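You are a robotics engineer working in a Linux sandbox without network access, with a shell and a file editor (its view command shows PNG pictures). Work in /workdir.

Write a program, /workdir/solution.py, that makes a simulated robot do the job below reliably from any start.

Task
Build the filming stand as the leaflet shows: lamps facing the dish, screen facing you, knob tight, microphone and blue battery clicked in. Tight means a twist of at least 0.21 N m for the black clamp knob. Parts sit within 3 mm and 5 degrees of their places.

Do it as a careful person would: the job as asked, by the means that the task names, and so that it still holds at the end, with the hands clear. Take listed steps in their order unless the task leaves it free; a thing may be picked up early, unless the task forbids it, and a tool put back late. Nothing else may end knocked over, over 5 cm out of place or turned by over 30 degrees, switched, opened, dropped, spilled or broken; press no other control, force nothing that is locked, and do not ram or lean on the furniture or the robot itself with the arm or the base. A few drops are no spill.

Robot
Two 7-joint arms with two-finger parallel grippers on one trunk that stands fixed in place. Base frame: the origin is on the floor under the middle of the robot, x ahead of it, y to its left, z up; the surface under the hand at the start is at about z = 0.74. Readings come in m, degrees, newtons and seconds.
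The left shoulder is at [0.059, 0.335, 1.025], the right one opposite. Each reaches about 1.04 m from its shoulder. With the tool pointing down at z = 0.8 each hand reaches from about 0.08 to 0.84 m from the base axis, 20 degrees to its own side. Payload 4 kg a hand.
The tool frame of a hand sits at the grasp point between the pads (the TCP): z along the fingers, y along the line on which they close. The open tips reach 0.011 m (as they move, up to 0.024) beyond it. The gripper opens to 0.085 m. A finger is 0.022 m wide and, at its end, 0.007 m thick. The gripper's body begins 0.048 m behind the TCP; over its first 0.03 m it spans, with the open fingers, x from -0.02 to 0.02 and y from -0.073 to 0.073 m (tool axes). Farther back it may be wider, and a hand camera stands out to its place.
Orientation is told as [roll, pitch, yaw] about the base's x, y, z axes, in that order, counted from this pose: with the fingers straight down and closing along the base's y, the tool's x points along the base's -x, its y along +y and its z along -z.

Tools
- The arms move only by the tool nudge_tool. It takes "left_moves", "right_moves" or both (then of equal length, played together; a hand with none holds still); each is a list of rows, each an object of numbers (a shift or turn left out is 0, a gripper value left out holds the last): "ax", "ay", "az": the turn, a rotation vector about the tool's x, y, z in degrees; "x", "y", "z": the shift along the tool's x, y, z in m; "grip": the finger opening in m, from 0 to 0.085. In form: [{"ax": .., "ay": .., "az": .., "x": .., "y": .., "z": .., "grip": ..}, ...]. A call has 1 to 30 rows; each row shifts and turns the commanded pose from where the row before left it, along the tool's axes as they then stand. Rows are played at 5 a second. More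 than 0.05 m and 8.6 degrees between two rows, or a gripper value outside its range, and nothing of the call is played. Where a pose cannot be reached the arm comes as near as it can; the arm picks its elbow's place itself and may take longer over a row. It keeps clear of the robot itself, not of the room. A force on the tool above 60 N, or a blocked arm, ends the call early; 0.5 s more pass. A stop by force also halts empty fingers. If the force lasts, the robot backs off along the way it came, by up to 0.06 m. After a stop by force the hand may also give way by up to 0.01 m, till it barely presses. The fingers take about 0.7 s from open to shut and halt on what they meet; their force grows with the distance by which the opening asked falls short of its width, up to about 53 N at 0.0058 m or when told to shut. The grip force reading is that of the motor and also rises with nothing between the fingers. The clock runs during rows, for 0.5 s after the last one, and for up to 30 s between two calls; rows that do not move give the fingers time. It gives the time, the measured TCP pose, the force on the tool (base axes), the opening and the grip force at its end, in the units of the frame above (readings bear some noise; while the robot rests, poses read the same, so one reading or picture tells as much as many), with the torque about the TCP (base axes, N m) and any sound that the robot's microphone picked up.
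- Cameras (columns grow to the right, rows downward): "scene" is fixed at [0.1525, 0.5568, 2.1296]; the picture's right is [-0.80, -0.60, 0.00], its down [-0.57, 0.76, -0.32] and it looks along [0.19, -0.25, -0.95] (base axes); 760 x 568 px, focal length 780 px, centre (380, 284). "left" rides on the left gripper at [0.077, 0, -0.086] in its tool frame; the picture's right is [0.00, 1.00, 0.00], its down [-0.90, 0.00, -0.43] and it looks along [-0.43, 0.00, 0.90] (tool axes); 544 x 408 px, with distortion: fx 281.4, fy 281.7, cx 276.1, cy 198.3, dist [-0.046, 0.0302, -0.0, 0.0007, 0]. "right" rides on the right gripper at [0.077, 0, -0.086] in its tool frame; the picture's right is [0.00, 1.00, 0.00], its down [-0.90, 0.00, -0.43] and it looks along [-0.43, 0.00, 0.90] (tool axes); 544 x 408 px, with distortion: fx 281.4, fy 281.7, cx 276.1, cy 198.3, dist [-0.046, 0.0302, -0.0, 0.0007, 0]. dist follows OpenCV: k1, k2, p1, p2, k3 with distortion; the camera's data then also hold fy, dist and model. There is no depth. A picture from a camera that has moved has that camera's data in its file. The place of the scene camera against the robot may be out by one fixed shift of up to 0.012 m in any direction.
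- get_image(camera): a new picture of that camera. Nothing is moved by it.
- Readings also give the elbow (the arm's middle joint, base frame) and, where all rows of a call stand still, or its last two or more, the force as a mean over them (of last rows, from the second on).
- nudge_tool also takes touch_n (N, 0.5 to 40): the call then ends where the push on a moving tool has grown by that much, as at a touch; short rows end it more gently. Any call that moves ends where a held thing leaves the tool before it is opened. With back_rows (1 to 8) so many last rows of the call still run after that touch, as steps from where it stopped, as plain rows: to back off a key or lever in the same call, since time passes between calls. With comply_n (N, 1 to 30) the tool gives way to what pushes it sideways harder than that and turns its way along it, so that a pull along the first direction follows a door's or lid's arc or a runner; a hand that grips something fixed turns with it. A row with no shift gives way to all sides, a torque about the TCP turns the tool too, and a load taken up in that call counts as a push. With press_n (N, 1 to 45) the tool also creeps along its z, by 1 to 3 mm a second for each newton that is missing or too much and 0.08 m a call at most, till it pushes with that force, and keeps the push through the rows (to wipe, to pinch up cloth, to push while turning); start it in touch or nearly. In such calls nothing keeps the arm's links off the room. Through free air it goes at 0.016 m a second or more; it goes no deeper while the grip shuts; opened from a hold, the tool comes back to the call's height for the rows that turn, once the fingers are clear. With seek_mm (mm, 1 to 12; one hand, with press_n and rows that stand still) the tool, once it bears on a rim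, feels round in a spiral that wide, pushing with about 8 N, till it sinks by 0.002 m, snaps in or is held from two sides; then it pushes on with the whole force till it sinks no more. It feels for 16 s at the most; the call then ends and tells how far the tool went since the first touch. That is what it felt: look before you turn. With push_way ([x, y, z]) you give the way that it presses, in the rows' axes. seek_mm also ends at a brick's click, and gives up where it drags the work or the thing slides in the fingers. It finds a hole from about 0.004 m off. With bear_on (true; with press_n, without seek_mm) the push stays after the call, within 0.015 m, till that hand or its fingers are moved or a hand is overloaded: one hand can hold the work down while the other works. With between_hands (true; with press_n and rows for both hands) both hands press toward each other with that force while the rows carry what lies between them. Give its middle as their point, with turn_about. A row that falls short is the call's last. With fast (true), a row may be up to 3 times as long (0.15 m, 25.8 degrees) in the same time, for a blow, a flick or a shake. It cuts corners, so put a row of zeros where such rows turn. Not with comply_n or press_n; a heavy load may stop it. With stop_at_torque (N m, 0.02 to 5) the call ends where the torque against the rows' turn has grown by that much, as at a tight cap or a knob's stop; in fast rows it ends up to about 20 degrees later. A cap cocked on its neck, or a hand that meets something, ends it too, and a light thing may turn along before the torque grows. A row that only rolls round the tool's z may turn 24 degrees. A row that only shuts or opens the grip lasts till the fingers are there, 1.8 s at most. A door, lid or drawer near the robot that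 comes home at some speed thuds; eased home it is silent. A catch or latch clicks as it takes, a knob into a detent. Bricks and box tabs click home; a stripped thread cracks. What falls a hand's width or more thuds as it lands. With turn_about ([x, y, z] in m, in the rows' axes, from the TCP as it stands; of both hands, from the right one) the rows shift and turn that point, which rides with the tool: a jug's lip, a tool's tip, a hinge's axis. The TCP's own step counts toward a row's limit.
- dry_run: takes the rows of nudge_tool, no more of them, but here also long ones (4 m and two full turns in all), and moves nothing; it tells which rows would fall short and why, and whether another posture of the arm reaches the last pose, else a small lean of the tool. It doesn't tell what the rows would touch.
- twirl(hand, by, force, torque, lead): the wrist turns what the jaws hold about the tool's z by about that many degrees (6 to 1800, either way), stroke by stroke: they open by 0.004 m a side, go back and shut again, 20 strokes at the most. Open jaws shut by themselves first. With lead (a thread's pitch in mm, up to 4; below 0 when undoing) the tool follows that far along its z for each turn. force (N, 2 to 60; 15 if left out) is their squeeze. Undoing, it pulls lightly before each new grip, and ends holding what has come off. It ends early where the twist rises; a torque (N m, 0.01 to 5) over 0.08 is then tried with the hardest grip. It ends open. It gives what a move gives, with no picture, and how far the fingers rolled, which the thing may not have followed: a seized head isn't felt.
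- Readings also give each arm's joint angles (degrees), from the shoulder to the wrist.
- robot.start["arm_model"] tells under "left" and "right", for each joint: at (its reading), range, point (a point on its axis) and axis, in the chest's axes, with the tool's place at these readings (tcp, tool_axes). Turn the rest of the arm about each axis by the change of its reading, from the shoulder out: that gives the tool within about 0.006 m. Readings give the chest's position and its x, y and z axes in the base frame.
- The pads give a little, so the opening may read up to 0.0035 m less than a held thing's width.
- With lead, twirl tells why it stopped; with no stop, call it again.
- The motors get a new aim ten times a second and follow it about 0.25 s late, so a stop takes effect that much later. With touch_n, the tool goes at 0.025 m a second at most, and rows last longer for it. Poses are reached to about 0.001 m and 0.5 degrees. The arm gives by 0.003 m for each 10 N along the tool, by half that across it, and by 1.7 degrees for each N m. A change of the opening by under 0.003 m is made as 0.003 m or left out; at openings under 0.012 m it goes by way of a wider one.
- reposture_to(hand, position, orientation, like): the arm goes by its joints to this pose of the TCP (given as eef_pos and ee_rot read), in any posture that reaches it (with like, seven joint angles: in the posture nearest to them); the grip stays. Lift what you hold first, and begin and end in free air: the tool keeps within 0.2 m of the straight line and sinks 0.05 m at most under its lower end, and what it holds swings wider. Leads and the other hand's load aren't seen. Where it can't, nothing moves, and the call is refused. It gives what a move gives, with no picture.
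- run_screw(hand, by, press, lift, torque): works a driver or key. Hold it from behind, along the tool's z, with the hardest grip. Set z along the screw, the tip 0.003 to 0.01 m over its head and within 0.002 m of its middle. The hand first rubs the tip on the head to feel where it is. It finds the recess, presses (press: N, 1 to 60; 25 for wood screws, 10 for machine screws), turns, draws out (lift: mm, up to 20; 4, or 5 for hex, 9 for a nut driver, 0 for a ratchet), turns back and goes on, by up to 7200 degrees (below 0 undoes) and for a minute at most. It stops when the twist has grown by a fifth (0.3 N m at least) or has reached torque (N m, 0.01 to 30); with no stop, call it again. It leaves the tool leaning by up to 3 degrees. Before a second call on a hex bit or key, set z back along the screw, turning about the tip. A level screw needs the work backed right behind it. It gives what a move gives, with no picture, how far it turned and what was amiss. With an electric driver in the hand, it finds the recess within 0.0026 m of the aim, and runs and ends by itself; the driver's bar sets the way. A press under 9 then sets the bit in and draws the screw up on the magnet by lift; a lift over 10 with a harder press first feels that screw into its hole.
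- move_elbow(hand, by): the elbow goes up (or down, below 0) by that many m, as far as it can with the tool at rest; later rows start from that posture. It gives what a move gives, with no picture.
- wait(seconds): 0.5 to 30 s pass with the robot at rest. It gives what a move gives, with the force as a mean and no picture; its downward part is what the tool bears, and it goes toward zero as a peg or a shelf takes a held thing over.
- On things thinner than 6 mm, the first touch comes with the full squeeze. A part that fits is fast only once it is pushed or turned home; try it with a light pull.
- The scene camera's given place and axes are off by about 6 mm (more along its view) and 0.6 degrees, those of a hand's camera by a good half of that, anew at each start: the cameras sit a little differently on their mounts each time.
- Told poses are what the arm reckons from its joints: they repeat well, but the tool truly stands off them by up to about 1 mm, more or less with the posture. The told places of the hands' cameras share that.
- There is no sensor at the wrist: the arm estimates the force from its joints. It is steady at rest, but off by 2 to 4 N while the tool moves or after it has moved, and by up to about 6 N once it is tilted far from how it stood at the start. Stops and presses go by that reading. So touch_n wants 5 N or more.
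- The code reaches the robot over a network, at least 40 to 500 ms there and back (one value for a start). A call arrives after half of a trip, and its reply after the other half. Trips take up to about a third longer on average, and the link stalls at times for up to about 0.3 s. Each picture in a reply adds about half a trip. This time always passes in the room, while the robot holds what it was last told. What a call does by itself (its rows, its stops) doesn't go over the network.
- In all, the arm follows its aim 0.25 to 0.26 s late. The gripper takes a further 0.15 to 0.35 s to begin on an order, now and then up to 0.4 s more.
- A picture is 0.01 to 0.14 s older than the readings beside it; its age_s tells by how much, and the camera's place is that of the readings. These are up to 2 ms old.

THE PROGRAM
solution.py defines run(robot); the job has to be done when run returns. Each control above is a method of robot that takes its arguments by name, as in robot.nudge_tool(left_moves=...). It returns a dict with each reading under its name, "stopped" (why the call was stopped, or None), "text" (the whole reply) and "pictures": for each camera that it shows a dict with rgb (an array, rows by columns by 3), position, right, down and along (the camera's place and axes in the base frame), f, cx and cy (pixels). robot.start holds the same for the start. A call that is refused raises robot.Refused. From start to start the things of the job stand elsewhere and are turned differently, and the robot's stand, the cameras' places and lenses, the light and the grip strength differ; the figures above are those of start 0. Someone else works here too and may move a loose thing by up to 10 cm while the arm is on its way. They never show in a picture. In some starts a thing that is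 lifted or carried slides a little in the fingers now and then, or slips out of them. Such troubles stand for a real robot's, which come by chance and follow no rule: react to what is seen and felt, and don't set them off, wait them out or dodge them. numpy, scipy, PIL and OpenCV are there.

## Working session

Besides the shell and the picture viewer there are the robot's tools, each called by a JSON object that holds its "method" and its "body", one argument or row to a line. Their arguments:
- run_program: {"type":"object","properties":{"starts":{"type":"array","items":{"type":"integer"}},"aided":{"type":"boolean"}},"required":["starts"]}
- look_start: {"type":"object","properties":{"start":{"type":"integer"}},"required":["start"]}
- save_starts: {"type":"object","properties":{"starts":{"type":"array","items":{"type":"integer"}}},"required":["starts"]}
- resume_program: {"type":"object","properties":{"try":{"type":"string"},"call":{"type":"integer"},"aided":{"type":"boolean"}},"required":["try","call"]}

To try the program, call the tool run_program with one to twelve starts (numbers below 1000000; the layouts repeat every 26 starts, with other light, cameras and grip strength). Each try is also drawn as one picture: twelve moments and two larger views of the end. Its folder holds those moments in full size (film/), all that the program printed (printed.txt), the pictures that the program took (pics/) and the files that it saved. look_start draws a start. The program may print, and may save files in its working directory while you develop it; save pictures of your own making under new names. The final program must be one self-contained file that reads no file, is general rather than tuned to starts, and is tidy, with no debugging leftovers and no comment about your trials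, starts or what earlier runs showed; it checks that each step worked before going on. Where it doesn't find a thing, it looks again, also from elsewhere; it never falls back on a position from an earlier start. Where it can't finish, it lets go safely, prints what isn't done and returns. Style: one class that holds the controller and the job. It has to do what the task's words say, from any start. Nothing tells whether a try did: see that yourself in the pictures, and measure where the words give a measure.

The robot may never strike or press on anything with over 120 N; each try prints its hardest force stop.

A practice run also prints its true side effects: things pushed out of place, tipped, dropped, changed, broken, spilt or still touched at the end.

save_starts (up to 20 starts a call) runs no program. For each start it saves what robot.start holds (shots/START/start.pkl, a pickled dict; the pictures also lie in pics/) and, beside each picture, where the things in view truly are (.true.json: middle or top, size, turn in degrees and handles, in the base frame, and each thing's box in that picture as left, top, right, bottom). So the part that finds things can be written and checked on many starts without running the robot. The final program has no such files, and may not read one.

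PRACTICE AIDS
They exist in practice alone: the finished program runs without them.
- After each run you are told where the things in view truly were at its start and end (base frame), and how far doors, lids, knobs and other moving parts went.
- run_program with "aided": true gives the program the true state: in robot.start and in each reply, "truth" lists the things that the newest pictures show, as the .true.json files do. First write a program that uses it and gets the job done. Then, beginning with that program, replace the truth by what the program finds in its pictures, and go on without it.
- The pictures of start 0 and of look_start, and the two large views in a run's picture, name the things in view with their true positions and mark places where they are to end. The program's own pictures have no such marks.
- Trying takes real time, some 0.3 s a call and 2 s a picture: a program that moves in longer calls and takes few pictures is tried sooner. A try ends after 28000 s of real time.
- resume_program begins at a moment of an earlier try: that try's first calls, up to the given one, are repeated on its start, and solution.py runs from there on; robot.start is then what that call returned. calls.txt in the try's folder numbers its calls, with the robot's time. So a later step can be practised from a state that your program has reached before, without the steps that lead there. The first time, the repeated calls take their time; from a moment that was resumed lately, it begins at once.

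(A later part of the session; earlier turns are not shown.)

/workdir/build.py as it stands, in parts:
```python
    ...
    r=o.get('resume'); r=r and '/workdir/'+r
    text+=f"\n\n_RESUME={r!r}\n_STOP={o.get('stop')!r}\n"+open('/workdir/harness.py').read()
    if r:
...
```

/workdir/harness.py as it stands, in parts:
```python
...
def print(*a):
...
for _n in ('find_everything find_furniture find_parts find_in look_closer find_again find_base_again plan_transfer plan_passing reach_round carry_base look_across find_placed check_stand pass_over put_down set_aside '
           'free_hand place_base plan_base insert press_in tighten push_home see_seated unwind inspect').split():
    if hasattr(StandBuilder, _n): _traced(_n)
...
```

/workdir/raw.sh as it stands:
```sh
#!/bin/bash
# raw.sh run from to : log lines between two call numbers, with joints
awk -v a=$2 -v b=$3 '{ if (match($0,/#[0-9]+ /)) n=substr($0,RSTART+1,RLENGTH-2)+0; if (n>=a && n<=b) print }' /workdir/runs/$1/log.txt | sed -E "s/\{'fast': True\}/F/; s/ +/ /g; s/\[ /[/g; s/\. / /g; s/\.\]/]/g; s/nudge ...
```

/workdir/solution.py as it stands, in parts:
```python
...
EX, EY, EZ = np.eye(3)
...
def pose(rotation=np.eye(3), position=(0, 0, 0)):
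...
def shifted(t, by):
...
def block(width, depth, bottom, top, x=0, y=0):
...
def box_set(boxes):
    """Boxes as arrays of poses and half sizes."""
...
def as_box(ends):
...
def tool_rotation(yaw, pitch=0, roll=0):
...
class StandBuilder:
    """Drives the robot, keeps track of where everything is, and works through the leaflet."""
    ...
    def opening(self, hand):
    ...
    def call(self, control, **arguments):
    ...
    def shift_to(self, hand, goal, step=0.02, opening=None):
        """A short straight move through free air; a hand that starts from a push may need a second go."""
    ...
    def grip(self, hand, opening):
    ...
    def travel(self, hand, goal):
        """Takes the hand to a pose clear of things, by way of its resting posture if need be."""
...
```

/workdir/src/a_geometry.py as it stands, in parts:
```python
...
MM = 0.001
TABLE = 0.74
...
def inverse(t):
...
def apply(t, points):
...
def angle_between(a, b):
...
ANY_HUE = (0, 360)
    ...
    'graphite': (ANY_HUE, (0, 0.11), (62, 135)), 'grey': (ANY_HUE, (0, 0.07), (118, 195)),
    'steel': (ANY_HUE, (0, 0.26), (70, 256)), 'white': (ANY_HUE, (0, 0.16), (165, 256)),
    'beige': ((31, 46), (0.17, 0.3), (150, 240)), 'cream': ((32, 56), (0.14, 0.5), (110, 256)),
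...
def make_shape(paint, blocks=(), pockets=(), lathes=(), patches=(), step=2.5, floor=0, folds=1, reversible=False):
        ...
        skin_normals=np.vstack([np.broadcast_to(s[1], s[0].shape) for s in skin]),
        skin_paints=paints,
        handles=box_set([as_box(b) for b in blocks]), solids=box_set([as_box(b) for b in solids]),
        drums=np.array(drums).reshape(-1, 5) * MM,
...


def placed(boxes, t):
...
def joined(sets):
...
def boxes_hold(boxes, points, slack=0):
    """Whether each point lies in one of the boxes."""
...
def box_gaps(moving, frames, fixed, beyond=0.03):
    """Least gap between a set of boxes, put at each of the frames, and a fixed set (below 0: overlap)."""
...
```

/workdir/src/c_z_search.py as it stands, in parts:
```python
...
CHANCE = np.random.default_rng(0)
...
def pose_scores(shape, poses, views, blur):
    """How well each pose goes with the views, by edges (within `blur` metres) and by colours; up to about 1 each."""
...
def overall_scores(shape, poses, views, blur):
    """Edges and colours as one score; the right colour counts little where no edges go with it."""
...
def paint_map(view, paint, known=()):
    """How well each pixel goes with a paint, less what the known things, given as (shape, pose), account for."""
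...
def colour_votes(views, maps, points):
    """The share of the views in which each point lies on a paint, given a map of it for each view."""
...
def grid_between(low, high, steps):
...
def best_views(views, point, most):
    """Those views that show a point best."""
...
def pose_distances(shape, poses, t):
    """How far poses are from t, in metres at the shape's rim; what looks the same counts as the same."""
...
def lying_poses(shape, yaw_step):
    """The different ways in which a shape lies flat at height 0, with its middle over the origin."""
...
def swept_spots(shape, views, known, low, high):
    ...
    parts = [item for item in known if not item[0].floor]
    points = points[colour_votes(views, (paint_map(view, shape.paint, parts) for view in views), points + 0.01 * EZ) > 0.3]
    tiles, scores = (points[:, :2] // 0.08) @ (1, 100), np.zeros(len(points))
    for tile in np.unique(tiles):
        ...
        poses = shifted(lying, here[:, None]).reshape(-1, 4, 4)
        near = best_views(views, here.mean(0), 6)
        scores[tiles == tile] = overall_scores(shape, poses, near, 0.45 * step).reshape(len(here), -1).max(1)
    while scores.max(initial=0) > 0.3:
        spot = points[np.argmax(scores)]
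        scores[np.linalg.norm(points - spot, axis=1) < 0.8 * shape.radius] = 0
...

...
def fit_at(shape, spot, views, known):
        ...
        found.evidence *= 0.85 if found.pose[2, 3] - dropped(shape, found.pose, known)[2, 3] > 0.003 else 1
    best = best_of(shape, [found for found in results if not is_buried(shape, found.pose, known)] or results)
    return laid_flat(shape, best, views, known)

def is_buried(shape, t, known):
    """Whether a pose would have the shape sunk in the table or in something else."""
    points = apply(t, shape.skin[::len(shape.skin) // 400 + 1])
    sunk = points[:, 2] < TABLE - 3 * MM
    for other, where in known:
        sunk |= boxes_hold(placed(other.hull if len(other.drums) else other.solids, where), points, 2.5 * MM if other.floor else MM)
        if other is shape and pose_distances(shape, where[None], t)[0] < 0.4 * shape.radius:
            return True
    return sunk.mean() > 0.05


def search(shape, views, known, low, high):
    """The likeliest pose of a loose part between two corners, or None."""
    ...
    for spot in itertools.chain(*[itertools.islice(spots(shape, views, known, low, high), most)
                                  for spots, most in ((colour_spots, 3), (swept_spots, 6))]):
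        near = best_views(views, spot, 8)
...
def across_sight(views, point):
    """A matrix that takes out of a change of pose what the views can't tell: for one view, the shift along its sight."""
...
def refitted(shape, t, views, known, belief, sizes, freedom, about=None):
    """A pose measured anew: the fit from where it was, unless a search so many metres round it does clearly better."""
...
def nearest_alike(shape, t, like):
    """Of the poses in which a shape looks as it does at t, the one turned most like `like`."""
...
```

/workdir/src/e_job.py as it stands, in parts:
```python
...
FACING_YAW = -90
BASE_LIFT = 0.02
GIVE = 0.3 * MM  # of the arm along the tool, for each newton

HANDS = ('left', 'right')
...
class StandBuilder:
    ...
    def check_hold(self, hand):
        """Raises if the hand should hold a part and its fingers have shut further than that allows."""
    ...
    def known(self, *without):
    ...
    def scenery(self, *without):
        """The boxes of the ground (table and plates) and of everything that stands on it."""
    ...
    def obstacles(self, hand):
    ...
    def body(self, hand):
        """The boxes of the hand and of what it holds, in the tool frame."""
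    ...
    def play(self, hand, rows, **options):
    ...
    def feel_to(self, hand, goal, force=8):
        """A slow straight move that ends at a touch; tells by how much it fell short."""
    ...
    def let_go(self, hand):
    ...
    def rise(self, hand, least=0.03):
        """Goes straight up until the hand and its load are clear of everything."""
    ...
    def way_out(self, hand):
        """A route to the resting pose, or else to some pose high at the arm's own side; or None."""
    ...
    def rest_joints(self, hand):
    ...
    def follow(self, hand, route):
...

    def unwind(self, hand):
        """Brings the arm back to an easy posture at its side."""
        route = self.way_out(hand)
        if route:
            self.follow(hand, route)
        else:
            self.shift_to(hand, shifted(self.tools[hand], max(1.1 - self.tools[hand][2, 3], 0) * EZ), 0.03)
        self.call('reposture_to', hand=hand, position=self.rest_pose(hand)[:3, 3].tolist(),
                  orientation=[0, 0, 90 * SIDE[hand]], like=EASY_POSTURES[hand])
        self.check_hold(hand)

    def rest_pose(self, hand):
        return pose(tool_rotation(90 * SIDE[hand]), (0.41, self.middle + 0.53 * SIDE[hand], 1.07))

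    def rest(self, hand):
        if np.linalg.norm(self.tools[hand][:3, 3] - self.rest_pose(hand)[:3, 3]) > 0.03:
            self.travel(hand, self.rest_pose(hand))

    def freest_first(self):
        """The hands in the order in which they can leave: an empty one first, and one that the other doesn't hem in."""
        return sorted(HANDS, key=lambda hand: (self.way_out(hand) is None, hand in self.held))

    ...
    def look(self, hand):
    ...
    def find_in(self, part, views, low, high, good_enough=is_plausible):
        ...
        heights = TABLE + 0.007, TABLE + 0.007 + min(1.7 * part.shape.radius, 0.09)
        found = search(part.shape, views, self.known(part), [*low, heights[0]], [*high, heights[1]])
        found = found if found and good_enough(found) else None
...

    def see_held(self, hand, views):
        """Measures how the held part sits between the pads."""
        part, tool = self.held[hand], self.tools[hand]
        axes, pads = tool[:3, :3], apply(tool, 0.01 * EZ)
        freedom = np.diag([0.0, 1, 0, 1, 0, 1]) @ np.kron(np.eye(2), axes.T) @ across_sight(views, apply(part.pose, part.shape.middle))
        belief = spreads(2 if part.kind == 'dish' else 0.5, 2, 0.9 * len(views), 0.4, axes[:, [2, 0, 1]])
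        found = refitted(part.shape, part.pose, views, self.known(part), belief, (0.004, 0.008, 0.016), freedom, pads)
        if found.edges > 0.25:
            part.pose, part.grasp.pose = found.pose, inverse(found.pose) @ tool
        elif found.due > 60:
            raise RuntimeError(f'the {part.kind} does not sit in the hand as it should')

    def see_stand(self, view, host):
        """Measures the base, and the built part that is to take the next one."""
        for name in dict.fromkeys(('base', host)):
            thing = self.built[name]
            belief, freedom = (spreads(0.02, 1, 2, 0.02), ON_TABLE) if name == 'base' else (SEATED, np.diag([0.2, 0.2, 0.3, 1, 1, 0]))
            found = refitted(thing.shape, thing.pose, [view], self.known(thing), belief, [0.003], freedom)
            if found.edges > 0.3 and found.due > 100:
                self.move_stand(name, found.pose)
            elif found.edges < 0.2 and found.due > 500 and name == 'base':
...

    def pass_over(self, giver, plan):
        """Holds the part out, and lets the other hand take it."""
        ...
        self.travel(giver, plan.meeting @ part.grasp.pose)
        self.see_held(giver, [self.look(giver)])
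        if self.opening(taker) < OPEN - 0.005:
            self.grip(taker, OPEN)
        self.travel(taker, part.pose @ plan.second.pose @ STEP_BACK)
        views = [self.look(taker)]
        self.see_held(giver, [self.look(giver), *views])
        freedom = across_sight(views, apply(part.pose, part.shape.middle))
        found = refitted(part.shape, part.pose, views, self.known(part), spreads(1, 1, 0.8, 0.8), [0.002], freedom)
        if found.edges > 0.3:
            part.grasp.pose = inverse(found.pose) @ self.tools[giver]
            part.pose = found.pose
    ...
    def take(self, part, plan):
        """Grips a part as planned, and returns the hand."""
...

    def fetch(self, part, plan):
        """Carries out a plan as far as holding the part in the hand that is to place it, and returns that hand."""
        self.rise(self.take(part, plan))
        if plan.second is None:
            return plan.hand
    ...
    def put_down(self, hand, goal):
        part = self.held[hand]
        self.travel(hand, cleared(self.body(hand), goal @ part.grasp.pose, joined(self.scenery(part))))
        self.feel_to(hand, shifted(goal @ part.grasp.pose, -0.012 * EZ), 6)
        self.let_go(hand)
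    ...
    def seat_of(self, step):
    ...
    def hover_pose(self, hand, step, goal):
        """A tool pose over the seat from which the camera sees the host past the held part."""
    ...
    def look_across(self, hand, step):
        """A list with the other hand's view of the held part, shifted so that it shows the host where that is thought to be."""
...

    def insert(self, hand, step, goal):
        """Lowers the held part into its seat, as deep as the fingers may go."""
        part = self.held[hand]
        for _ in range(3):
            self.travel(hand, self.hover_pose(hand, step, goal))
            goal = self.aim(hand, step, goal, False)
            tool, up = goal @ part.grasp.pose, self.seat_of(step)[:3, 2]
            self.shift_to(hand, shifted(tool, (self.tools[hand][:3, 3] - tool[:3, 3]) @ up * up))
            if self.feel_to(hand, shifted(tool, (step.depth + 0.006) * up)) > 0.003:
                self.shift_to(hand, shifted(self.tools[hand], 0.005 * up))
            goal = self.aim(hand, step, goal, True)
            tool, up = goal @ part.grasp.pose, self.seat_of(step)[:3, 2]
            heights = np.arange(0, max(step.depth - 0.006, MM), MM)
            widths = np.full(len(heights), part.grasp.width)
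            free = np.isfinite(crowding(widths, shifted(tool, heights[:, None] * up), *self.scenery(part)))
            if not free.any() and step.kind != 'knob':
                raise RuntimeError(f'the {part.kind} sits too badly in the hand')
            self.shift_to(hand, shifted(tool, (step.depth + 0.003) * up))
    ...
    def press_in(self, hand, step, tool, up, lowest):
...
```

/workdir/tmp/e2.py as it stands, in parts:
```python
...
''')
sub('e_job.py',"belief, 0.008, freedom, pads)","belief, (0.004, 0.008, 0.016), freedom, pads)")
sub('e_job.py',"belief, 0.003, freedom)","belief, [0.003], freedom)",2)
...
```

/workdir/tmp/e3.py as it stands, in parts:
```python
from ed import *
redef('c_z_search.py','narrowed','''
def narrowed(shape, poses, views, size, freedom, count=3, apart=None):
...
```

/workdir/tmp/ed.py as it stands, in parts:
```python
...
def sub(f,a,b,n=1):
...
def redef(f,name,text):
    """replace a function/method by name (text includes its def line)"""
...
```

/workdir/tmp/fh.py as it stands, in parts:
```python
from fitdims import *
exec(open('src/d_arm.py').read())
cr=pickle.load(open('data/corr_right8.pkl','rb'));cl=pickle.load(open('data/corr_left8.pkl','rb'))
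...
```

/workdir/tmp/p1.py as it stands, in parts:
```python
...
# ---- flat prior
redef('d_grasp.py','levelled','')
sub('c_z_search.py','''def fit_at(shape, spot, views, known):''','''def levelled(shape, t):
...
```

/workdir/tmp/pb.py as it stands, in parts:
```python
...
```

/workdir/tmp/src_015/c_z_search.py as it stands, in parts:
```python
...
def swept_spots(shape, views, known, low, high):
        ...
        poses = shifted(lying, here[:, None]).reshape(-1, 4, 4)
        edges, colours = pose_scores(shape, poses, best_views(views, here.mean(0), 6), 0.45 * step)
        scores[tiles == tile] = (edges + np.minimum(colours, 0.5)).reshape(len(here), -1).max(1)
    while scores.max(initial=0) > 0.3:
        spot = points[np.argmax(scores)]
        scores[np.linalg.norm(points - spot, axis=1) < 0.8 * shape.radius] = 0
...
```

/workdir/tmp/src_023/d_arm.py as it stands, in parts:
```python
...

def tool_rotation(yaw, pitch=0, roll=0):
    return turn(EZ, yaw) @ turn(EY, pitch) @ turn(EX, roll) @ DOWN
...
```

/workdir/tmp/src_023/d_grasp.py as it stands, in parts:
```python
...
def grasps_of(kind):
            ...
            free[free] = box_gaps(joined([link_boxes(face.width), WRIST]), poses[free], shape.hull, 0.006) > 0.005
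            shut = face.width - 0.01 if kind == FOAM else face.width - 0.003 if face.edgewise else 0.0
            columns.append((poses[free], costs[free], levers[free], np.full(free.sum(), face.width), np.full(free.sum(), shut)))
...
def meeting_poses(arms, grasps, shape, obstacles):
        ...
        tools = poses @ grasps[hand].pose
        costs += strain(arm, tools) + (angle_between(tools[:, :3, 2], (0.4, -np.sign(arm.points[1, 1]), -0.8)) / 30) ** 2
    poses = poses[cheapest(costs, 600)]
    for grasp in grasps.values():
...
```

```bash
cd /workdir && python build.py final >/dev/null && cat >> solution.py <<'EOF'

def run(robot):
    b = StandBuilder(robot); b.unseen = box_set([as_box(block(900, 2000, 0, 800, 700))]); h = 'right'
    def rd(): return f"{b.opening(h)*1000:.0f}/{b.readings[h+'_grasp_force']:.0f}"
    tool = pose(tool_rotation(-10, 15), (0.5515, -0.233, 0.7793))
    b.travel(h, shifted(tool, 0.08 * EZ)); b.grip(h, 0.05); b.shift_to(h, tool)
    for rows in ([0.022], [0.034, 0.030, 0.026, 0.022], [0.020], [0.032, 0.028, 0.024, 0.020]):
        out = []
        for n in range(8):
            b.grip(h, 0.048 + 0.001 * n)
            b.call('nudge_tool', right_moves=[{'grip': g} for g in rows] + [{}]); out.append(rd())
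            b.call('wait', seconds=0.5); out.append(rd() + ' |')
        print(rows, *out)
    b.grip(h, 0.054); b.shift_to(h, shifted(tool, 0.1 * EZ))
EOF
```

```text
(no output)
```

{"method": "run_program", "body": {
  "starts": [126]
}}

```text
start 126: the program ran to its end; ended at 179 s after 102 calls; force stops 0; side effects: none; picture: runs/036_start126/film.png
truly, at the start (base frame, m): camera stand base middle [0.474, 0.074, 0.772], turned 164.0 degrees; small tasting dish middle [0.345, 0.269, 0.763], turned -123.0 degrees; white reflector card middle [0.518, 0.465, 0.79], turned -90.0 degrees; blue monitor middle [0.518, 0.31, 0.807], turned -90.0 degrees; white power bank middle [0.598, 0.275, 0.792], turned -90.0 degrees; square column middle [0.598, 0.495, 0.843], turned -90.0 degrees; red boom middle [0.458, 0.357, 0.766], turned -176.0 degrees; small black camera middle [0.59, -0.377, 0.773], turned 140.0 degrees; orange windshield middle [0.548, -0.232, 0.768], turned -131.0 degrees; lamp stalk middle [0.598, 0.41, 0.795], turned -90.0 degrees; grey lamp head middle [0.342, -0.116, 0.775], turned -46.0 degrees; yellow lamp battery middle [0.638, -0.122, 0.77], turned -165.0 degrees; lamp diffuser middle [0.593, -0.13, 0.781], turned -90.0 degrees; lamp stalk middle [0.598, 0.35, 0.795], turned -90.0 degrees; grey lamp head middle [0.366, -0.384, 0.775], turned 42.0 degrees; yellow lamp battery middle [0.472, -0.171, 0.77], turned -116.0 degrees
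truly, at the end (base frame, m): camera stand base middle [0.474, 0.074, 0.772], turned 164.0 degrees; small tasting dish middle [0.345, 0.269, 0.763], turned -123.0 degrees; white reflector card middle [0.518, 0.465, 0.79], turned -90.0 degrees; blue monitor middle [0.518, 0.31, 0.807], turned -90.0 degrees; white power bank middle [0.598, 0.275, 0.792], turned -90.0 degrees; square column middle [0.598, 0.495, 0.843], turned -90.0 degrees; red boom middle [0.458, 0.357, 0.766], turned -176.0 degrees; small black camera middle [0.59, -0.377, 0.773], turned 140.0 degrees; orange windshield middle [0.545, -0.232, 0.768], turned -118.0 degrees; lamp stalk middle [0.598, 0.41, 0.795], turned -90.0 degrees; grey lamp head middle [0.342, -0.116, 0.775], turned -46.0 degrees; yellow lamp battery middle [0.638, -0.122, 0.77], turned -165.0 degrees; lamp diffuser middle [0.593, -0.13, 0.781], turned -90.0 degrees; lamp stalk middle [0.598, 0.35, 0.795], turned -90.0 degrees; grey lamp head middle [0.366, -0.384, 0.775], turned 42.0 degrees; yellow lamp battery middle [0.472, -0.171, 0.77], turned -116.0 degrees
[0.022] 26/20 26/3 | 24/9 24/8 | 24/22 24/9 | 22/6 22/3 | 22/13 32/0 | 24/9 24/8 | 22/12 28/19 | 24/7 24/7 |
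[0.034, 0.03, 0.026, 0.022] 26/5 24/0 | 19/33 23/14 | 26/20 22/12 | 23/4 24/8 | 26/5 19/30 | 32/0 19/33 | 26/5 24/0 | 24/22 22/12 |
[0.02] 22/12 22/12 | 27/20 20/0 | 22/13 22/12 | 24/24 24/0 | 19/38 22/14 | 22/13 22/14 | 22/12 22/12 | 22/12 22/12 |
[0.032, 0.028, 0.024, 0.02] 22/12 22/12 | 22/14 22/13 | 22/20 22/12 | 22/12 22/12 | 25/14 19/38 | 22/13 22/14 | 22/13 22/13 | 24/20 22/12 |
```

```bash
cd /workdir && sed -i 's/for rows in (\[0.022\], .*$/for rows in ([0.019], [0.018], [0.017], [0.016], [0.014]):/; s/for n in range(8):\r\?$/for n in range(10):/' solution.py && tail -9 solution.py
```

```text
    b.travel(h, shifted(tool, 0.08 * EZ)); b.grip(h, 0.05); b.shift_to(h, tool)
    for rows in ([0.019], [0.018], [0.017], [0.016], [0.014]):
        out = []
        for n in range(10):
            b.grip(h, 0.048 + 0.001 * n)
            b.call('nudge_tool', right_moves=[{'grip': g} for g in rows] + [{}]); out.append(rd())
            b.call('wait', seconds=0.5); out.append(rd() + ' |')
        print(rows, *out)
    b.grip(h, 0.054); b.shift_to(h, shifted(tool, 0.1 * EZ))
```

{"method": "resume_program", "body": {
  "try": "036_start126",
  "call": 1
}}

```text
start 126: the program ran to its end; ended at 258 s after 156 calls; force stops 0; side effects: none; picture: runs/037_start126/film.png
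truly, at the start (base frame, m): camera stand base middle [0.474, 0.074, 0.772], turned 164.0 degrees; small tasting dish middle [0.345, 0.269, 0.763], turned -123.0 degrees; white reflector card middle [0.518, 0.465, 0.79], turned -90.0 degrees; blue monitor middle [0.518, 0.31, 0.807], turned -90.0 degrees; white power bank middle [0.598, 0.275, 0.792], turned -90.0 degrees; square column middle [0.598, 0.495, 0.843], turned -90.0 degrees; red boom middle [0.458, 0.357, 0.766], turned -176.0 degrees; small black camera middle [0.59, -0.377, 0.773], turned 140.0 degrees; orange windshield middle [0.548, -0.232, 0.768], turned -131.0 degrees; lamp stalk middle [0.598, 0.41, 0.795], turned -90.0 degrees; grey lamp head middle [0.342, -0.116, 0.775], turned -46.0 degrees; yellow lamp battery middle [0.638, -0.122, 0.77], turned -165.0 degrees; lamp diffuser middle [0.593, -0.13, 0.781], turned -90.0 degrees; lamp stalk middle [0.598, 0.35, 0.795], turned -90.0 degrees; grey lamp head middle [0.366, -0.384, 0.775], turned 42.0 degrees; yellow lamp battery middle [0.472, -0.171, 0.77], turned -116.0 degrees
truly, at the end (base frame, m): camera stand base middle [0.474, 0.074, 0.772], turned 164.0 degrees; small tasting dish middle [0.345, 0.269, 0.763], turned -123.0 degrees; white reflector card middle [0.518, 0.465, 0.79], turned -90.0 degrees; blue monitor middle [0.518, 0.31, 0.807], turned -90.0 degrees; white power bank middle [0.598, 0.275, 0.792], turned -90.0 degrees; square column middle [0.598, 0.495, 0.843], turned -90.0 degrees; red boom middle [0.458, 0.357, 0.766], turned -176.0 degrees; small black camera middle [0.59, -0.377, 0.773], turned 140.0 degrees; orange windshield middle [0.543, -0.231, 0.768], turned -117.0 degrees; lamp stalk middle [0.598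, 0.41, 0.795], turned -90.0 degrees; grey lamp head middle [0.342, -0.116, 0.775], turned -46.0 degrees; yellow lamp battery middle [0.638, -0.122, 0.77], turned -165.0 degrees; lamp diffuser middle [0.593, -0.13, 0.781], turned -90.0 degrees; lamp stalk middle [0.598, 0.35, 0.795], turned -90.0 degrees; grey lamp head middle [0.366, -0.384, 0.775], turned 42.0 degrees; yellow lamp battery middle [0.472, -0.171, 0.77], turned -116.0 degrees
[0.019] 21/19 22/16 | 21/20 22/16 | 22/15 22/17 | 22/16 22/17 | 22/16 22/16 | 22/16 22/17 | 21/16 21/16 | 22/15 22/15 | 21/16 21/16 | 21/16 21/15 |
[0.018] 21/17 21/17 | 21/18 21/18 | 21/16 21/18 | 21/17 21/17 | 21/17 21/17 | 20/19 20/18 | 20/19 20/19 | 20/19 20/18 | 21/18 21/18 | 21/18 21/18 |
[0.017] 20/22 20/21 | 20/23 20/23 | 20/22 20/23 | 20/21 20/22 | 20/23 20/22 | 20/22 20/22 | 20/25 20/23 | 20/22 20/23 | 20/22 20/23 | 20/22 20/22 |
[0.016] 20/25 20/25 | 20/28 20/27 | 20/26 20/26 | 20/28 20/26 | 20/26 20/26 | 20/26 20/26 | 20/26 20/26 | 20/26 20/26 | 20/27 20/27 | 20/27 20/27 |
[0.014] 19/36 19/32 | 19/31 19/32 | 19/30 19/32 | 19/30 19/31 | 19/31 19/31 | 19/32 19/32 | 19/32 19/31 | 19/29 19/31 | 19/32 19/32 | 19/31 19/31 |
```

```bash
cd /workdir && ./raw.sh 023_start105 492 508 | cut -c1-210 | grep -v "~ "; ./raw.sh 023_start112 538 549 | cut -c1-210 | grep -v "~ "
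```

```text
 #492 twirl l n=0 {'by': 1800, 'force': 20, 'torque': 0.36, 'lead': 1.25} p=[501.1 84.3 968.6] r=[1 -1 -50] F=[-1 -1.2 0.9] w=44.4 g=0 q=[-2 42 -59 80 37 77 172] fingers rolled: 720.0|strokes: 5
 #493 twirl l n=0 {'by': 1800, 'force': 20, 'torque': 0.36, 'lead': 1.25} p=[502.2 84.2 968.8] r=[-1 -0 31] F=[-0.9 0.9 0.5] w=44.4 g=0 q=[6 35 -40 80 23 72 101] STOP the twist at the wrist rose to the torque a
#494 l n=3 p=[502.1 84.3 1009 ] r=[-1 -0 31] F=[-1.7 -0.1 0.6] w=44.4 g=0 q=[6 34 -41 76 22 78 103] 
> see_seated left knob@[502.4 84.5 937.7][-0.3 -0.9 -0.4] knob
 #495 l n=2 p=[502.2 84.3 1008.8] r=[-1 -0 31] F=[-1.7 0 0.6] w=85.2 g=0 q=[6 34 -41 76 22 78 103] 
< see_seated cpu=0.2 0.0004
===== microphone after call 496 real=1177
> plan_transfer microphone@[709.1 -260.3 749 ][176.9 -90 156.9]
< plan_transfer cpu=1.1 plan(cost=5.3 right grasp([18.5 0 47.9][180 45 0] w=18 c=1.6) second=None)
#497 l n=10 F p=[408.2 611.1 1069.7] r=[0 -0 90] F=[-1.1 -0.9 1.8] w=85.2 g=0 q=[-52 20 -19 79 7 82 123] 
> reach_round right microphone@[709.1 -260.3 749 ][-180 -90 153.8] grasp([18.5 0 47.9][180 45 0] w=18 c=1.6)
 #498 r n=10 F p=[665.8 -239.1 797.4] r=[0 45 154] F=[-2.4 -1 1.8] w=84.8 g=0 q=[54 58 46 107 -13 -1 -47] 
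 #499 move_ r n=0 {'by': 0.3} p=[666.7 -239 797.4] r=[0 45 154] F=[-1.2 0.3 0.5] w=84.8 g=0 q=[26 49 3 106 -80 -32 36] : row 1
 #501 r n=3 p=[665.7 -239.7 797.2] r=[0 45 153] F=[-2 -0.5 0.7] w=39.9 g=0 q=[26 49 3 106 -81 -32 36] 
 #502 r n=8 {t8} p=[665.3 -240.3 768.3] r=[0 45 153] F=[-0.7 0.3 0.8] w=39.9 g=0 q=[27 53 3 105 -76 -33 30] 
#503 r n=2 p=[665.4 -240.2 768.3] r=[0 45 153] F=[-0.8 0.5 1.2] w=18.0 g=56 q=[27 53 3 105 -76 -33 30] 
#504 r n=4 p=[665.6 -240 798.5] r=[0 45 153] F=[-1.3 -0.4 0.4] w=18.0 g=56 q=[27 49 3 106 -82 -32 37] 
> insert right microphone [550.2 83.6 918.9][-0.2 -0.4 -76 ]
 > unwind right
 #505 r n=13 p=[409.4 -450 1067.8] r=[-0 45 152] F=[-1 -0.3 0.5] w=18.0 g=57 q=[31 -21 26 134 -124 -37 110] 
 #506 reposture_to REFUSED it found no way there; nothing moved
!! microphone: reposture_to was refused: it found no way there; nothing moved
> free_hand left
> free_hand right
 #507 r n=2 p=[409.4 -450.1 1078.1] r=[-0 45 152] F=[-1.1 0.4 0.7] w=18.0 g=56 q=[32 -22 25 133 -125 -39 112] 
 > put_down right [347.4 -203.7 759 ][122.7 -90 0 ]
 > unwind right
 #508 r n=3 p=[410.1 -448 1069.9] r=[-0 45 152] F=[-1.7 -0.7 1.2] w=18.0 g=57 q=[31 -21 25 134 -124 -37 110] 
 #539 l n=3 p=[400.1 -50.5 1019.4] r=[56 23 -166] F=[0 -2.5 2 ] w=24.5 g=0 q=[-145 -11 -173 135 -125 35 84] 
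 #540 l n=16 {t8} p=[426 -96.8 988.1] r=[56 23 -165] F=[-2 -2.9 3.9] w=24.5 g=0 q=[-121 -23 -149 129 -130 43 81] 
 #541 l n=2 p=[426 -96.7 988 ] r=[56 23 -165] F=[-2.2 -3 3.6] w=9.9 g=43 q=[-121 -23 -149 129 -130 43 81] 
 #542 r n=2 p=[442.3 -148.3 980.3] r=[-34 -44 129] F=[1.7 2.1 -1.7] w=37.5 g=0 q=[5 25 21 118 -65 74 -9] 
 #543 r n=6 p=[438.1 -196.6 1016 ] r=[-34 -44 129] F=[0.4 2.1 -2.6] w=37.5 g=0 q=[0 22 24 114 -59 81 -12] 
 #544 r n=12 F p=[410.4 -550.9 1069.9] r=[-0 0 -90] F=[0.9 1.8 -1.2] w=37.5 g=0 q=[-73 25 -63 84 22 85 101] 
 #545 move_ r n=0 {'by': 0.3} p=[410.9 -550.2 1069.3] r=[-0 0 -90] F=[-0.3 1.7 -1 ] w=37.5 g=0 q=[-35 15 -3 85 1 80 122] : row 1
> insert left blue battery [493.5 -8.7 966.5][179.6 0 88.6]
 > unwind left
 #546 l n=18 p=[411.1 509.6 1071.1] r=[-0 0 -178] F=[-0.5 -0.4 -0.1] w=9.9 g=43 q=[-161 -24 -108 87 -23 85 52] 
 #547 move_ l n=0 {'by': 0.3} p=[411.4 509.7 1070.6] r=[-0 0 -178] F=[-0.1 -0.9 -1.3] w=9.9 g=42 q=[-170 -18 -125 88 -15 82 44] : row 1
 #548 reposture_to REFUSED it found no way there; nothing moved
!! blue battery: reposture_to was refused: it found no way there; nothing moved
> free_hand right
> free_hand left
 #549 l n=2 p=[411.7 510 1080.9] r=[-0 0 -178] F=[0.6 -1 1.2] w=9.9 g=43 q=[-170 -18 -124 86 -14 84 44] 
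 > put_down left [484 380.6 784.2][180 0 -118]
 > unwind left
```

```bash
cd /workdir && sed -n 268,312p src/a_geometry.py && grep -n "def boxes_hold" -A10 src/a_geometry.py && python tmp/pb.py; cat tmp/refind.py
```

```text
        inside |= ((points > low) & (points < high)).all(1)
    return inside


def lit_sides(middles, normal, other, kind, blocks, rims_above):
    """For each edge the way onto its brighter side, where that is known: a rim outshines its pocket."""
    lit = np.zeros_like(middles)
    for a, b in ((normal, other), (other, normal)):
        rim = within(middles + 0.3 * (b - a), blocks) & ~within(middles + 0.3 * (a - b), blocks)
        rim |= (a[:, 2] > 0.9) & (middles[:, 2] > rims_above)
        lit[rim & (kind == RIDGE)] = -b[rim & (kind == RIDGE)]
    return lit


def make_shape(paint, blocks=(), pockets=(), lathes=(), patches=(), step=2.5, floor=0, folds=1, reversible=False):
    """A solid model.  Boards have a floor; folds and reversible tell how it can be turned and look the same."""
    edges, skin, solids = [], [], []
    if len(blocks):
        cuts, solid = filled_cells(blocks, pockets)
        edges += cell_edges(cuts, solid)
        solids = merged_cells(cuts, solid)
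        for low, high in blocks:
            for points, normal in face_points(low, high, 1.5 * step):
                bare = ~within(points + 0.1 * normal, blocks)
                for mark in patches:
                    bare &= ~under_patch(mark, points)
                hole = within(points - 0.1 * normal, pockets)
                skin.append((points[bare & ~hole], normal, paint))
    for body in lathes:
        more_edges, more_skin = lathe_surface(body, paint, 1.5 * step)
        edges, skin = edges + more_edges, skin + more_skin
    for mark in patches:
        more_edges, more_skin = patch_surface(mark, 1.5 * step)
        edges, skin = edges + more_edges, skin + more_skin
    skin = [s for s in skin if s[2] and len(s[0])]
    start, end, normal, other, kind = map(np.array, zip(*edges))
    lengths = np.linalg.norm(end - start, axis=1)
    counts = np.maximum((lengths / step).round().astype(int), 1)
    line = np.repeat(np.arange(len(counts)), counts)
    share = np.concatenate([(np.arange(n) + 0.5) / n for n in counts])
    drums = [(*core, *body.centre[:2]) for body in lathes for core in body.cores]
    corners = np.vstack([start, end]) * MM
    middle = (corners.min(0) + corners.max(0)) / 2
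    turns = turn(EZ, np.arange(folds) * 360 / folds)
    turns = np.concatenate([turns, turn(EY, 180) @ turns]) if reversible else turns
358:def boxes_hold(boxes, points, slack=0):
359-    """Whether each point lies in one of the boxes."""
360-    return (np.abs((points - boxes.poses[:, None, :3, 3]) @ boxes.poses[:, :3, :3]) < boxes.halves[:, None] - slack).all(-1).any(0)
361-
362-
363-def boxes_hide(boxes, eye, points, slack=0.4 * MM):
364-    """Whether boxes stand between the eye and each point."""
365-    return box_entries(boxes, eye, points, slack) < 1
366-
367-
368-def drums_hide(drums, eye, points, slack=0.4 * MM):
8 [803.3 562.4 738.7] [  0.3  -0.1 -30.9] due=1700 e=0.58 c=0.58 ev=329 lead=9.00
[802.4 561.6 740. ] [ -0.   -0.  149.2] due=1711 e=0.57 c=0.59 ev=329 lead=0.69
[array([0.78, 0.62, 0.75]), array([0.75, 0.59, 0.78]), array([0.72, 0.56, 0.81]), array([0.69, 0.53, 0.83]), array([0.82, 0.65, 0.75]), array([ 0.48, -0.11,  0.75]), array([0.75, 0.65, 0.75]), array([0.96, 0.24, 0.82]), array([0.79, 0.58, 0.77]), array([0.83, 0.6 , 0.75]), array([0.71, 0.6 , 0.78]), array([0.78, 0.67, 0.75])]
[array([0.48, 0.62, 0.76]), array([0.74, 0.61, 0.76]), array([0.78, 0.61, 0.76]), array([0.6 , 0.61, 0.76]), array([0.69, 0.61, 0.76]), array([0.52, 0.44, 0.77]), array([0.58, 0.26, 0.77]), array([0.53, 0.51, 0.77]), array([0.65, 0.61, 0.76]), array([0.51, 0.59, 0.76]), array([0.56, 0.61, 0.76]), array([0.62, 0.26, 0.77])]
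"""re-run the part search on a run's survey views: python tmp/refind.py run..."""
from dev import *
import re
for r in sys.argv[1:]:
    t0=time.time();st=state(r,'base');log=open(rundir(r)+'/log.txt').read();n=int(re.findall(r'#(\d+)',log.split('> find_in')[0])[-1])+1
    V=views(r,0,n,st.corrections);b=StandBuilder.__new__(StandBuilder);vars(b).update(vars(st));closer=[];b.look_closer=lambda p:closer.append(p.kind)
    parts=[p for p in b.parts[len(HOLDERS):]];old=[(p.kind,p.pose) for p in parts];res={}
    fi=b.find_in
    def find_in(p,*a): res[id(p)]=f=fi(p,*a);return f
    b.find_in=find_in;b.find_parts(parts,V);out=[]
    for p in parts:
        f=res[id(p)];d=min([pose_distances(p.shape,t[None],p.pose)[0] for k,t in old if k==p.kind and t is not None and p.pose is not None]+[9])
        if p.pose is None: out.append(p.kind+' MISSING')
        elif d>0.004 or not is_certain(f): out.append(f'{p.kind} d={d*1000:.0f} {np.round(apply(p.pose,p.shape.middle)*1000)} e={f.edges:.2f} c={f.colours:.2f}')
    print(r,f'{time.time()-t0:.0f}s',out,'closer:',closer,flush=True)
```

```bash
cd /workdir && cat >> tmp/pb.py <<'EOF'
parts=[k for k in known if not k[0].floor]
pts=np.array([[0.802,0.561,z] for z in (0.75,0.77,0.79,0.81,0.825)])
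print(colour_votes(V,(paint_map(v,'white',parts) for v in V),pts))
step=0.22*sh.radius;lying=lying_poses(sh,20)
for p in ([0.802,0.561,0.74],[0.807,0.566,0.74],[0.48,0.62,0.74],[0.74,0.61,0.74],[0.52,0.44,0.75],[0.58,0.26,0.75]):
    here=np.array(p)+grid_between((-0.004,-0.004,0),(0.004,0.004,0),(0.008,0.008,1)).reshape(-1,3)
    P=shifted(lying,here[:,None]).reshape(-1,4,4);nr=best_views(V,np.array(p),6);s=overall_scores(sh,P,nr,0.45*step);k=np.argmax(s);print(p,s[k],pose_scores(sh,P[k:k+1],nr,0.45*step).ravel())
EOF
python tmp/pb.py | tail -7
```

```text
[0.11 0.16 0.14 0.38 0.45]
[0.802, 0.561, 0.74] 0.40702306633413043 [0.36 0.09]
[0.807, 0.566, 0.74] 0.4978620640794429 [0.53 0.01]
[0.48, 0.62, 0.74] 0.6795496924127218 [0.07 1.05]
[0.74, 0.61, 0.74] 0.472521259580207 [-0.06  1.13]
[0.52, 0.44, 0.75] 0.47996315688545615 [0.24 0.31]
[0.58, 0.26, 0.75] 0.45026758718062193 [-0.04  0.98]
```

View /workdir/tmp/m.png

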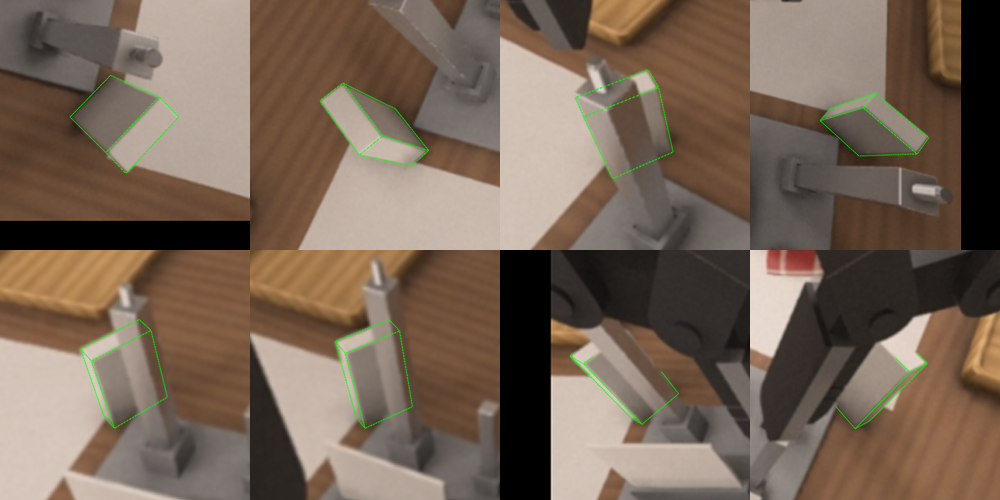

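```bash
cd /workdir && cat > tmp/e4.py <<'EOF'
from ed import *
sub('a_geometry.py',"'white': (ANY_HUE, (0, 0.16), (165, 256)),","'white': (ANY_HUE, (0, 0.18), (152, 256)),")
sub('a_geometry.py',"        skin_paints=paints,\n","        skin_paints=paints, step=step,\n")
sub('c_z_search.py',"""    points = points[colour_votes(views, (paint_map(view, shape.paint, parts) for view in views), points + 0.01 * EZ) > 0.3]
""","""    probes = points + np.linspace(0.01, np.ptp(shape.corners, axis=0).max() - 0.005, 3)[:, None, None] * EZ
    points = points[colour_votes(views, (paint_map(view, shape.paint, parts) for view in views), probes).max(0) > 0.3]
""")
sub('c_z_search.py',"""        near = best_views(views, here.mean(0), 6)
        scores[tiles == tile] = overall_scores(shape, poses, near, 0.45 * step).reshape(len(here), -1).max(1)
    while scores.max(initial=0) > 0.3:
""","""        edges, colours = pose_scores(shape, poses, best_views(views, here.mean(0), 6), 0.45 * step)
        scores[tiles == tile] = (edges + 0.5 * np.minimum(colours, 0.4)).reshape(len(here), -1).max(1)
    while scores.max(initial=0) > 0.25:
""")
redef('c_z_search.py','is_buried','''
def is_buried(shape, t, known):
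    """Whether a pose would have the shape sunk in the table or in something else, or something else sunk in it."""
    points = apply(t, shape.skin[::len(shape.skin) // 400 + 1])
    sunk, swallowed = points[:, 2] < TABLE - 3 * MM, 0
    for other, where in known:
        sunk |= boxes_hold(placed(other.hull if len(other.drums) else other.solids, where), points, 2.5 * MM if other.floor else MM)
        swallowed += boxes_hold(placed(shape.solids, t), apply(where, other.skin), 2.5 * MM).sum() * other.step ** 2
        if other is shape and pose_distances(shape, where[None], t)[0] < 0.4 * shape.radius:
            return True
    return max(sunk.mean(), swallowed / len(shape.skin) / shape.step ** 2) > 0.05
''')
sub('c_z_search.py',"def search(shape, views, known, low, high):","def search(shape, views, known, low, high, effort):")
sub('c_z_search.py',"((colour_spots, 3), (swept_spots, 6))","((colour_spots, 3 * effort), (swept_spots, 6 * effort))")
sub('e_job.py',"[*low, heights[0]], [*high, heights[1]])","[*low, heights[0]], [*high, heights[1]], 1 if good_enough is is_certain else 2)")
sub('d_grasp.py',"face.width - 0.01 if kind == FOAM else face.width - 0.003 if","face.width - 0.014 if kind == FOAM else face.width - 0.004 if")
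sub('d_grasp.py',"""        costs += strain(arm, tools) + (angle_between(tools[:, :3, 2], (0.4, -np.sign(arm.points[1, 1]), -0.8)) / 30) ** 2
""","""        costs += strain(arm, tools) + strain(arm, tools @ STEP_BACK)
        costs += (angle_between(tools[:, :3, 2], (0.4, -np.sign(arm.points[1, 1]), -0.8)) / 30) ** 2
""")
sub('d_arm.py',"""def tool_rotation(""",'''def joint_way(arm, joints, goal, body, obstacles):
    """Joint angles, a small step apart, on the way with the most room from one posture to another."""
    def room(way):
        limbs = limb_frames(arm, way)
        return min(box_gaps(boxes, poses, obstacles, 0.03).min() for boxes, poses in zip([body, *LIMBS], [forward(arm, way)[0], *limbs.swapaxes(0, 1)]))

    def through(via, step):
        legs = (joints, via), (via, goal)
        return np.concatenate([np.linspace(a, b, int(np.ceil(np.abs(b - a).max() / step)) + 1)[1:] for a, b in legs] + [[goal]])

    vias = np.clip((joints + goal) / 2 + np.linspace(5, 45, 40)[:, None] * CHANCE.normal(size=(40, 7)), *(arm.limits + [[8], [-8]]))
    return through(max([goal, *vias], key=lambda via: room(through(via, 4))), 20)[:-1]


def tool_rotation(''')
redef('e_job.py','unwind','''
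    def unwind(self, hand):
        """Brings the arm back to an easy posture at its side."""
        route, arm = self.way_out(hand), self.arms[hand]
        if route:
            self.follow(hand, route)
        else:
            self.shift_to(hand, shifted(self.tools[hand], max(1.1 - self.tools[hand][2, 3], 0) * EZ), 0.03)
        for joints in joint_way(arm, self.joints(hand), self.rest_joints(hand), self.body(hand), self.obstacles(hand)):
            tool = forward(arm, joints[None])[0][0]
            angles = Rotation.from_matrix(tool[:3, :3] @ DOWN).as_euler('xyz', degrees=True)
            self.call('reposture_to', hand=hand, position=tool[:3, 3].tolist(), orientation=angles.tolist(), like=joints.tolist())
            self.check_hold(hand)
''')
redef('e_job.py','rest','''
    def rest(self, hand):
        if np.linalg.norm(self.tools[hand][:3, 3] - self.rest_pose(hand)[:3, 3]) > 0.03:
            self.travel(hand, self.rest_pose(hand))
        if np.abs(self.joints(hand) - self.rest_joints(hand)).max() > 70:
            self.unwind(hand)
''')
redef('e_job.py','see_held','''
    def see_held(self, hand, views):
        """Measures how the held part sits between the pads, and tells whether that is about as it was thought.

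        One view can only confirm and refine the pose; it takes two to follow a part that has slid.
        """
        part, tool, alone = self.held[hand], self.tools[hand], len(views) == 1
        axes, pads = tool[:3, :3], apply(tool, 0.01 * EZ)
        freedom = np.diag([0.0, 1, 0, 1, 0, 1]) @ np.kron(np.eye(2), axes.T) @ across_sight(views, apply(part.pose, part.shape.middle))
        belief = spreads(2 if part.kind == 'dish' else 0.5, 2, 0.9 * len(views), 0.4, axes[:, [2, 0, 1]])
        found = refitted(part.shape, part.pose, views, self.known(part), belief, [0.007] if alone else [0.003, 0.007, 0.014], freedom, pads)
        unlike = found.due > 60 and found.edges < 0.3
        if alone and (unlike or found.moved > 0.004):
            return False
        if unlike:
            raise RuntimeError(f'the {part.kind} does not sit in the hand as it should')
        if found.edges > 0.25:
            part.pose, part.grasp.pose = found.pose, inverse(found.pose) @ tool
        return found.moved < 0.007
''')
sub('e_job.py',"""        self.see_held(giver, [self.look(giver)])
        if self.opening(taker)""","""        if self.opening(taker)""")
sub('e_job.py',"""        views = [self.look(taker)]
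        self.see_held(giver, [self.look(giver), *views])
        freedom = across_sight(views, apply(part.pose, part.shape.middle))
        found = refitted(part.shape, part.pose, views, self.known(part), spreads(1, 1, 0.8, 0.8), [0.002], freedom)
        if found.edges > 0.3:
""","""        own, view = self.look(giver), self.look(taker)
        if not self.see_held(giver, [own]) or self.fit_across(part, view).edges < 0.45:
            self.see_held(giver, [own, view])
        found = self.fit_across(part, view)
        if found.edges > 0.3:
""")
sub('e_job.py',"""    def pass_over(self, giver, plan):""",'''    def fit_across(self, part, view):
        """A held part's pose as one view shows it, at about the distance at which it is thought to be."""
        freedom = np.diag([0.3, 0.3, 0.3, 1, 1, 1]) @ across_sight([view], apply(part.pose, part.shape.middle))
        return refitted(part.shape, part.pose, [view], self.known(part), spreads(1, 1, 0.8, 0.8), [0.002], freedom)

    def pass_over(self, giver, plan):''')
redef('e_job.py','aim','''
    def aim(self, hand, step, both):
        """Looks at the host and at the held part, with one camera or both; tells whether the part sits as it was thought."""
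        view = self.look(hand)
        self.see_stand(view, step.host)
        return not both and self.see_held(hand, [view]) or self.see_held(hand, [view, *self.look_across(hand, step)])

    def over_seat(self, hand, step, goal, least):
        """Moves the held part sideways to over its seat, at least so high; returns the tool's pose with it seated."""
        part, up = self.held[hand], self.seat_of(step)[:3, 2]
        tool = nearest_alike(part.shape, self.seat_of(step), goal) @ part.grasp.pose
        self.shift_to(hand, shifted(tool, max((self.tools[hand][:3, 3] - tool[:3, 3]) @ up, step.depth + least) * up))
        return tool

    def line_up(self, hand, step, goal):
        """Brings the held part just over its seat, and starts anew if it turns out to have slid in the fingers."""
        for _ in range(4):
            self.travel(hand, self.hover_pose(hand, step, goal))
            if self.aim(hand, step, False):
                tool, up = self.over_seat(hand, step, goal, 0.012), self.seat_of(step)[:3, 2]
                if self.feel_to(hand, shifted(tool, (step.depth + 0.006) * up)) > 0.003:
                    self.shift_to(hand, shifted(self.tools[hand], 0.005 * up))
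                if self.aim(hand, step, True):
                    return self.over_seat(hand, step, goal, 0.003)
            self.rise(hand, 0.015)
        raise RuntimeError(f'the {step.kind} does not keep its place in the hand')
''')
redef('e_job.py','insert','''
    def insert(self, hand, step, goal):
        """Lowers the held part into its seat, as deep as the fingers may go."""
        part = self.held[hand]
        for _ in range(3):
            tool, up = self.line_up(hand, step, goal), self.seat_of(step)[:3, 2]
            heights = np.arange(0, max(step.depth - 0.006, MM), MM)
            widths = np.full(len(heights), part.grasp.width)
            free = np.isfinite(crowding(widths, shifted(tool, heights[:, None] * up), *self.scenery(part)))
            if not free.any() and step.kind != 'knob':
                raise RuntimeError(f'the {part.kind} sits too badly in the hand')
            self.clicked = False
            if self.press_in(hand, step, tool, up, heights[np.argmax(free)]):
                return
            self.rise(hand, 0.015)
        raise RuntimeError(f'the {part.kind} does not go into its seat')
''')
sub('e_job.py',"""        self.rise(self.take(part, plan))
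        if plan.second is None:""","""        self.lift(self.take(part, plan))
        if plan.second is None:""")
sub('e_job.py',"""    def fetch(self, part, plan):""",'''    def lift(self, hand):
        """Lifts what the hand has gripped, unless a first pull shows it to be far heavier than any part."""
        part, start = self.held[hand], self.tools[hand]
        self.play(hand, rows_along(start, straight_way(start, shifted(start, 0.008 * EZ), 0.004)) + [{}])
        if self.readings[f'{hand}_wrist_force'][2] < -HEAVIEST:
            self.shift_to(hand, start, 0.004)
            self.let_go(hand)
            part.doubtful = True
            raise RuntimeError(f'the {part.kind} is held fast, or something else is in the {hand} hand')
        self.rise(hand, 0.022)

    def fetch(self, part, plan):''')
sub('e_job.py',"BASE_LIFT = 0.02\n","BASE_LIFT = 0.02\nHEAVIEST = 7  # newtons: a part's weight with the error of the force reading\n")
sub('e_job.py',"""goal @ part.grasp.pose, joined(self.scenery(part))))
        self.feel_to(hand, shifted(goal @ part.grasp.pose, -0.012 * EZ), 6)""","""goal @ part.grasp.pose, joined(self.scenery(part)), 0.06))
        self.feel_to(hand, shifted(goal @ part.grasp.pose, -0.025 * EZ), 6)""")
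sub('/workdir/harness.py',"insert press_in","insert line_up press_in")
EOF
cd tmp && python e4.py && cd .. && python build.py && python tmp/pb.py | sed -n 1,4p && (python tmp/refind.py 023_start107 023_start105 023_start109 023_start111 017_start80 017_start78 017_start82 017_start88 & python tmp/refind.py 023_start112 023_start122 023_start124 023_start126 017_start90 017_start93 017_start99 017_start101; wait)
```

```text
2905 lines
8 [803.3 562.4 738.7] [  0.3  -0.1 -30.9] due=1700 e=0.58 c=0.68 ev=387 lead=9.00
[802.4 561.6 740. ] [ -0.   -0.  149.2] due=1711 e=0.57 c=0.69 ev=387 lead=0.72
[array([0.78, 0.62, 0.75]), array([0.75, 0.58, 0.78]), array([0.72, 0.55, 0.81]), array([0.96, 0.24, 0.82]), array([0.69, 0.52, 0.83]), array([0.83, 0.63, 0.75]), array([0.74, 0.63, 0.76]), array([ 0.48, -0.11,  0.75]), array([0.79, 0.66, 0.75]), array([0.71, 0.59, 0.79]), array([0.79, 0.58, 0.77]), array([ 0.52, -0.25,  0.76])]
[array([0.76, 0.29, 0.77]), array([0.81, 0.56, 0.76]), array([0.5 , 0.28, 0.77]), array([0.52, 0.44, 0.77]), array([0.5 , 0.34, 0.77]), array([0.43, 0.51, 0.76]), array([0.56, 0.26, 0.77]), array([ 0.5 , -0.13,  0.77]), array([0.48, 0.62, 0.76]), array([0.65, 0.26, 0.77]), array([0.75, 0.23, 0.77]), array([0.43, 0.6 , 0.76])]
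023_start112 42s [] closer: ['head']
023_start107 65s ['power bank d=9000 [803. 562. 782.] e=0.58 c=0.63'] closer: []
023_start122 38s [] closer: []
023_start105 41s [] closer: ['knob']
023_start124 41s [] closer: []
023_start109 40s ['dish d=5 [459. 259. 763.] e=0.77 c=0.74'] closer: []
023_start126 35s [] closer: []
023_start111 36s [] closer: []
017_start90 39s [] closer: []
017_start80 33s [] closer: []
017_start93 32s [] closer: []
017_start78 36s [] closer: ['camera']
017_start99 36s [] closer: []
017_start82 38s [] closer: []
017_start101 62s ['camera d=7 [ 867. -311.  758.] e=0.61 c=0.90'] closer: ['camera']
017_start88 38s [] closer: []
```

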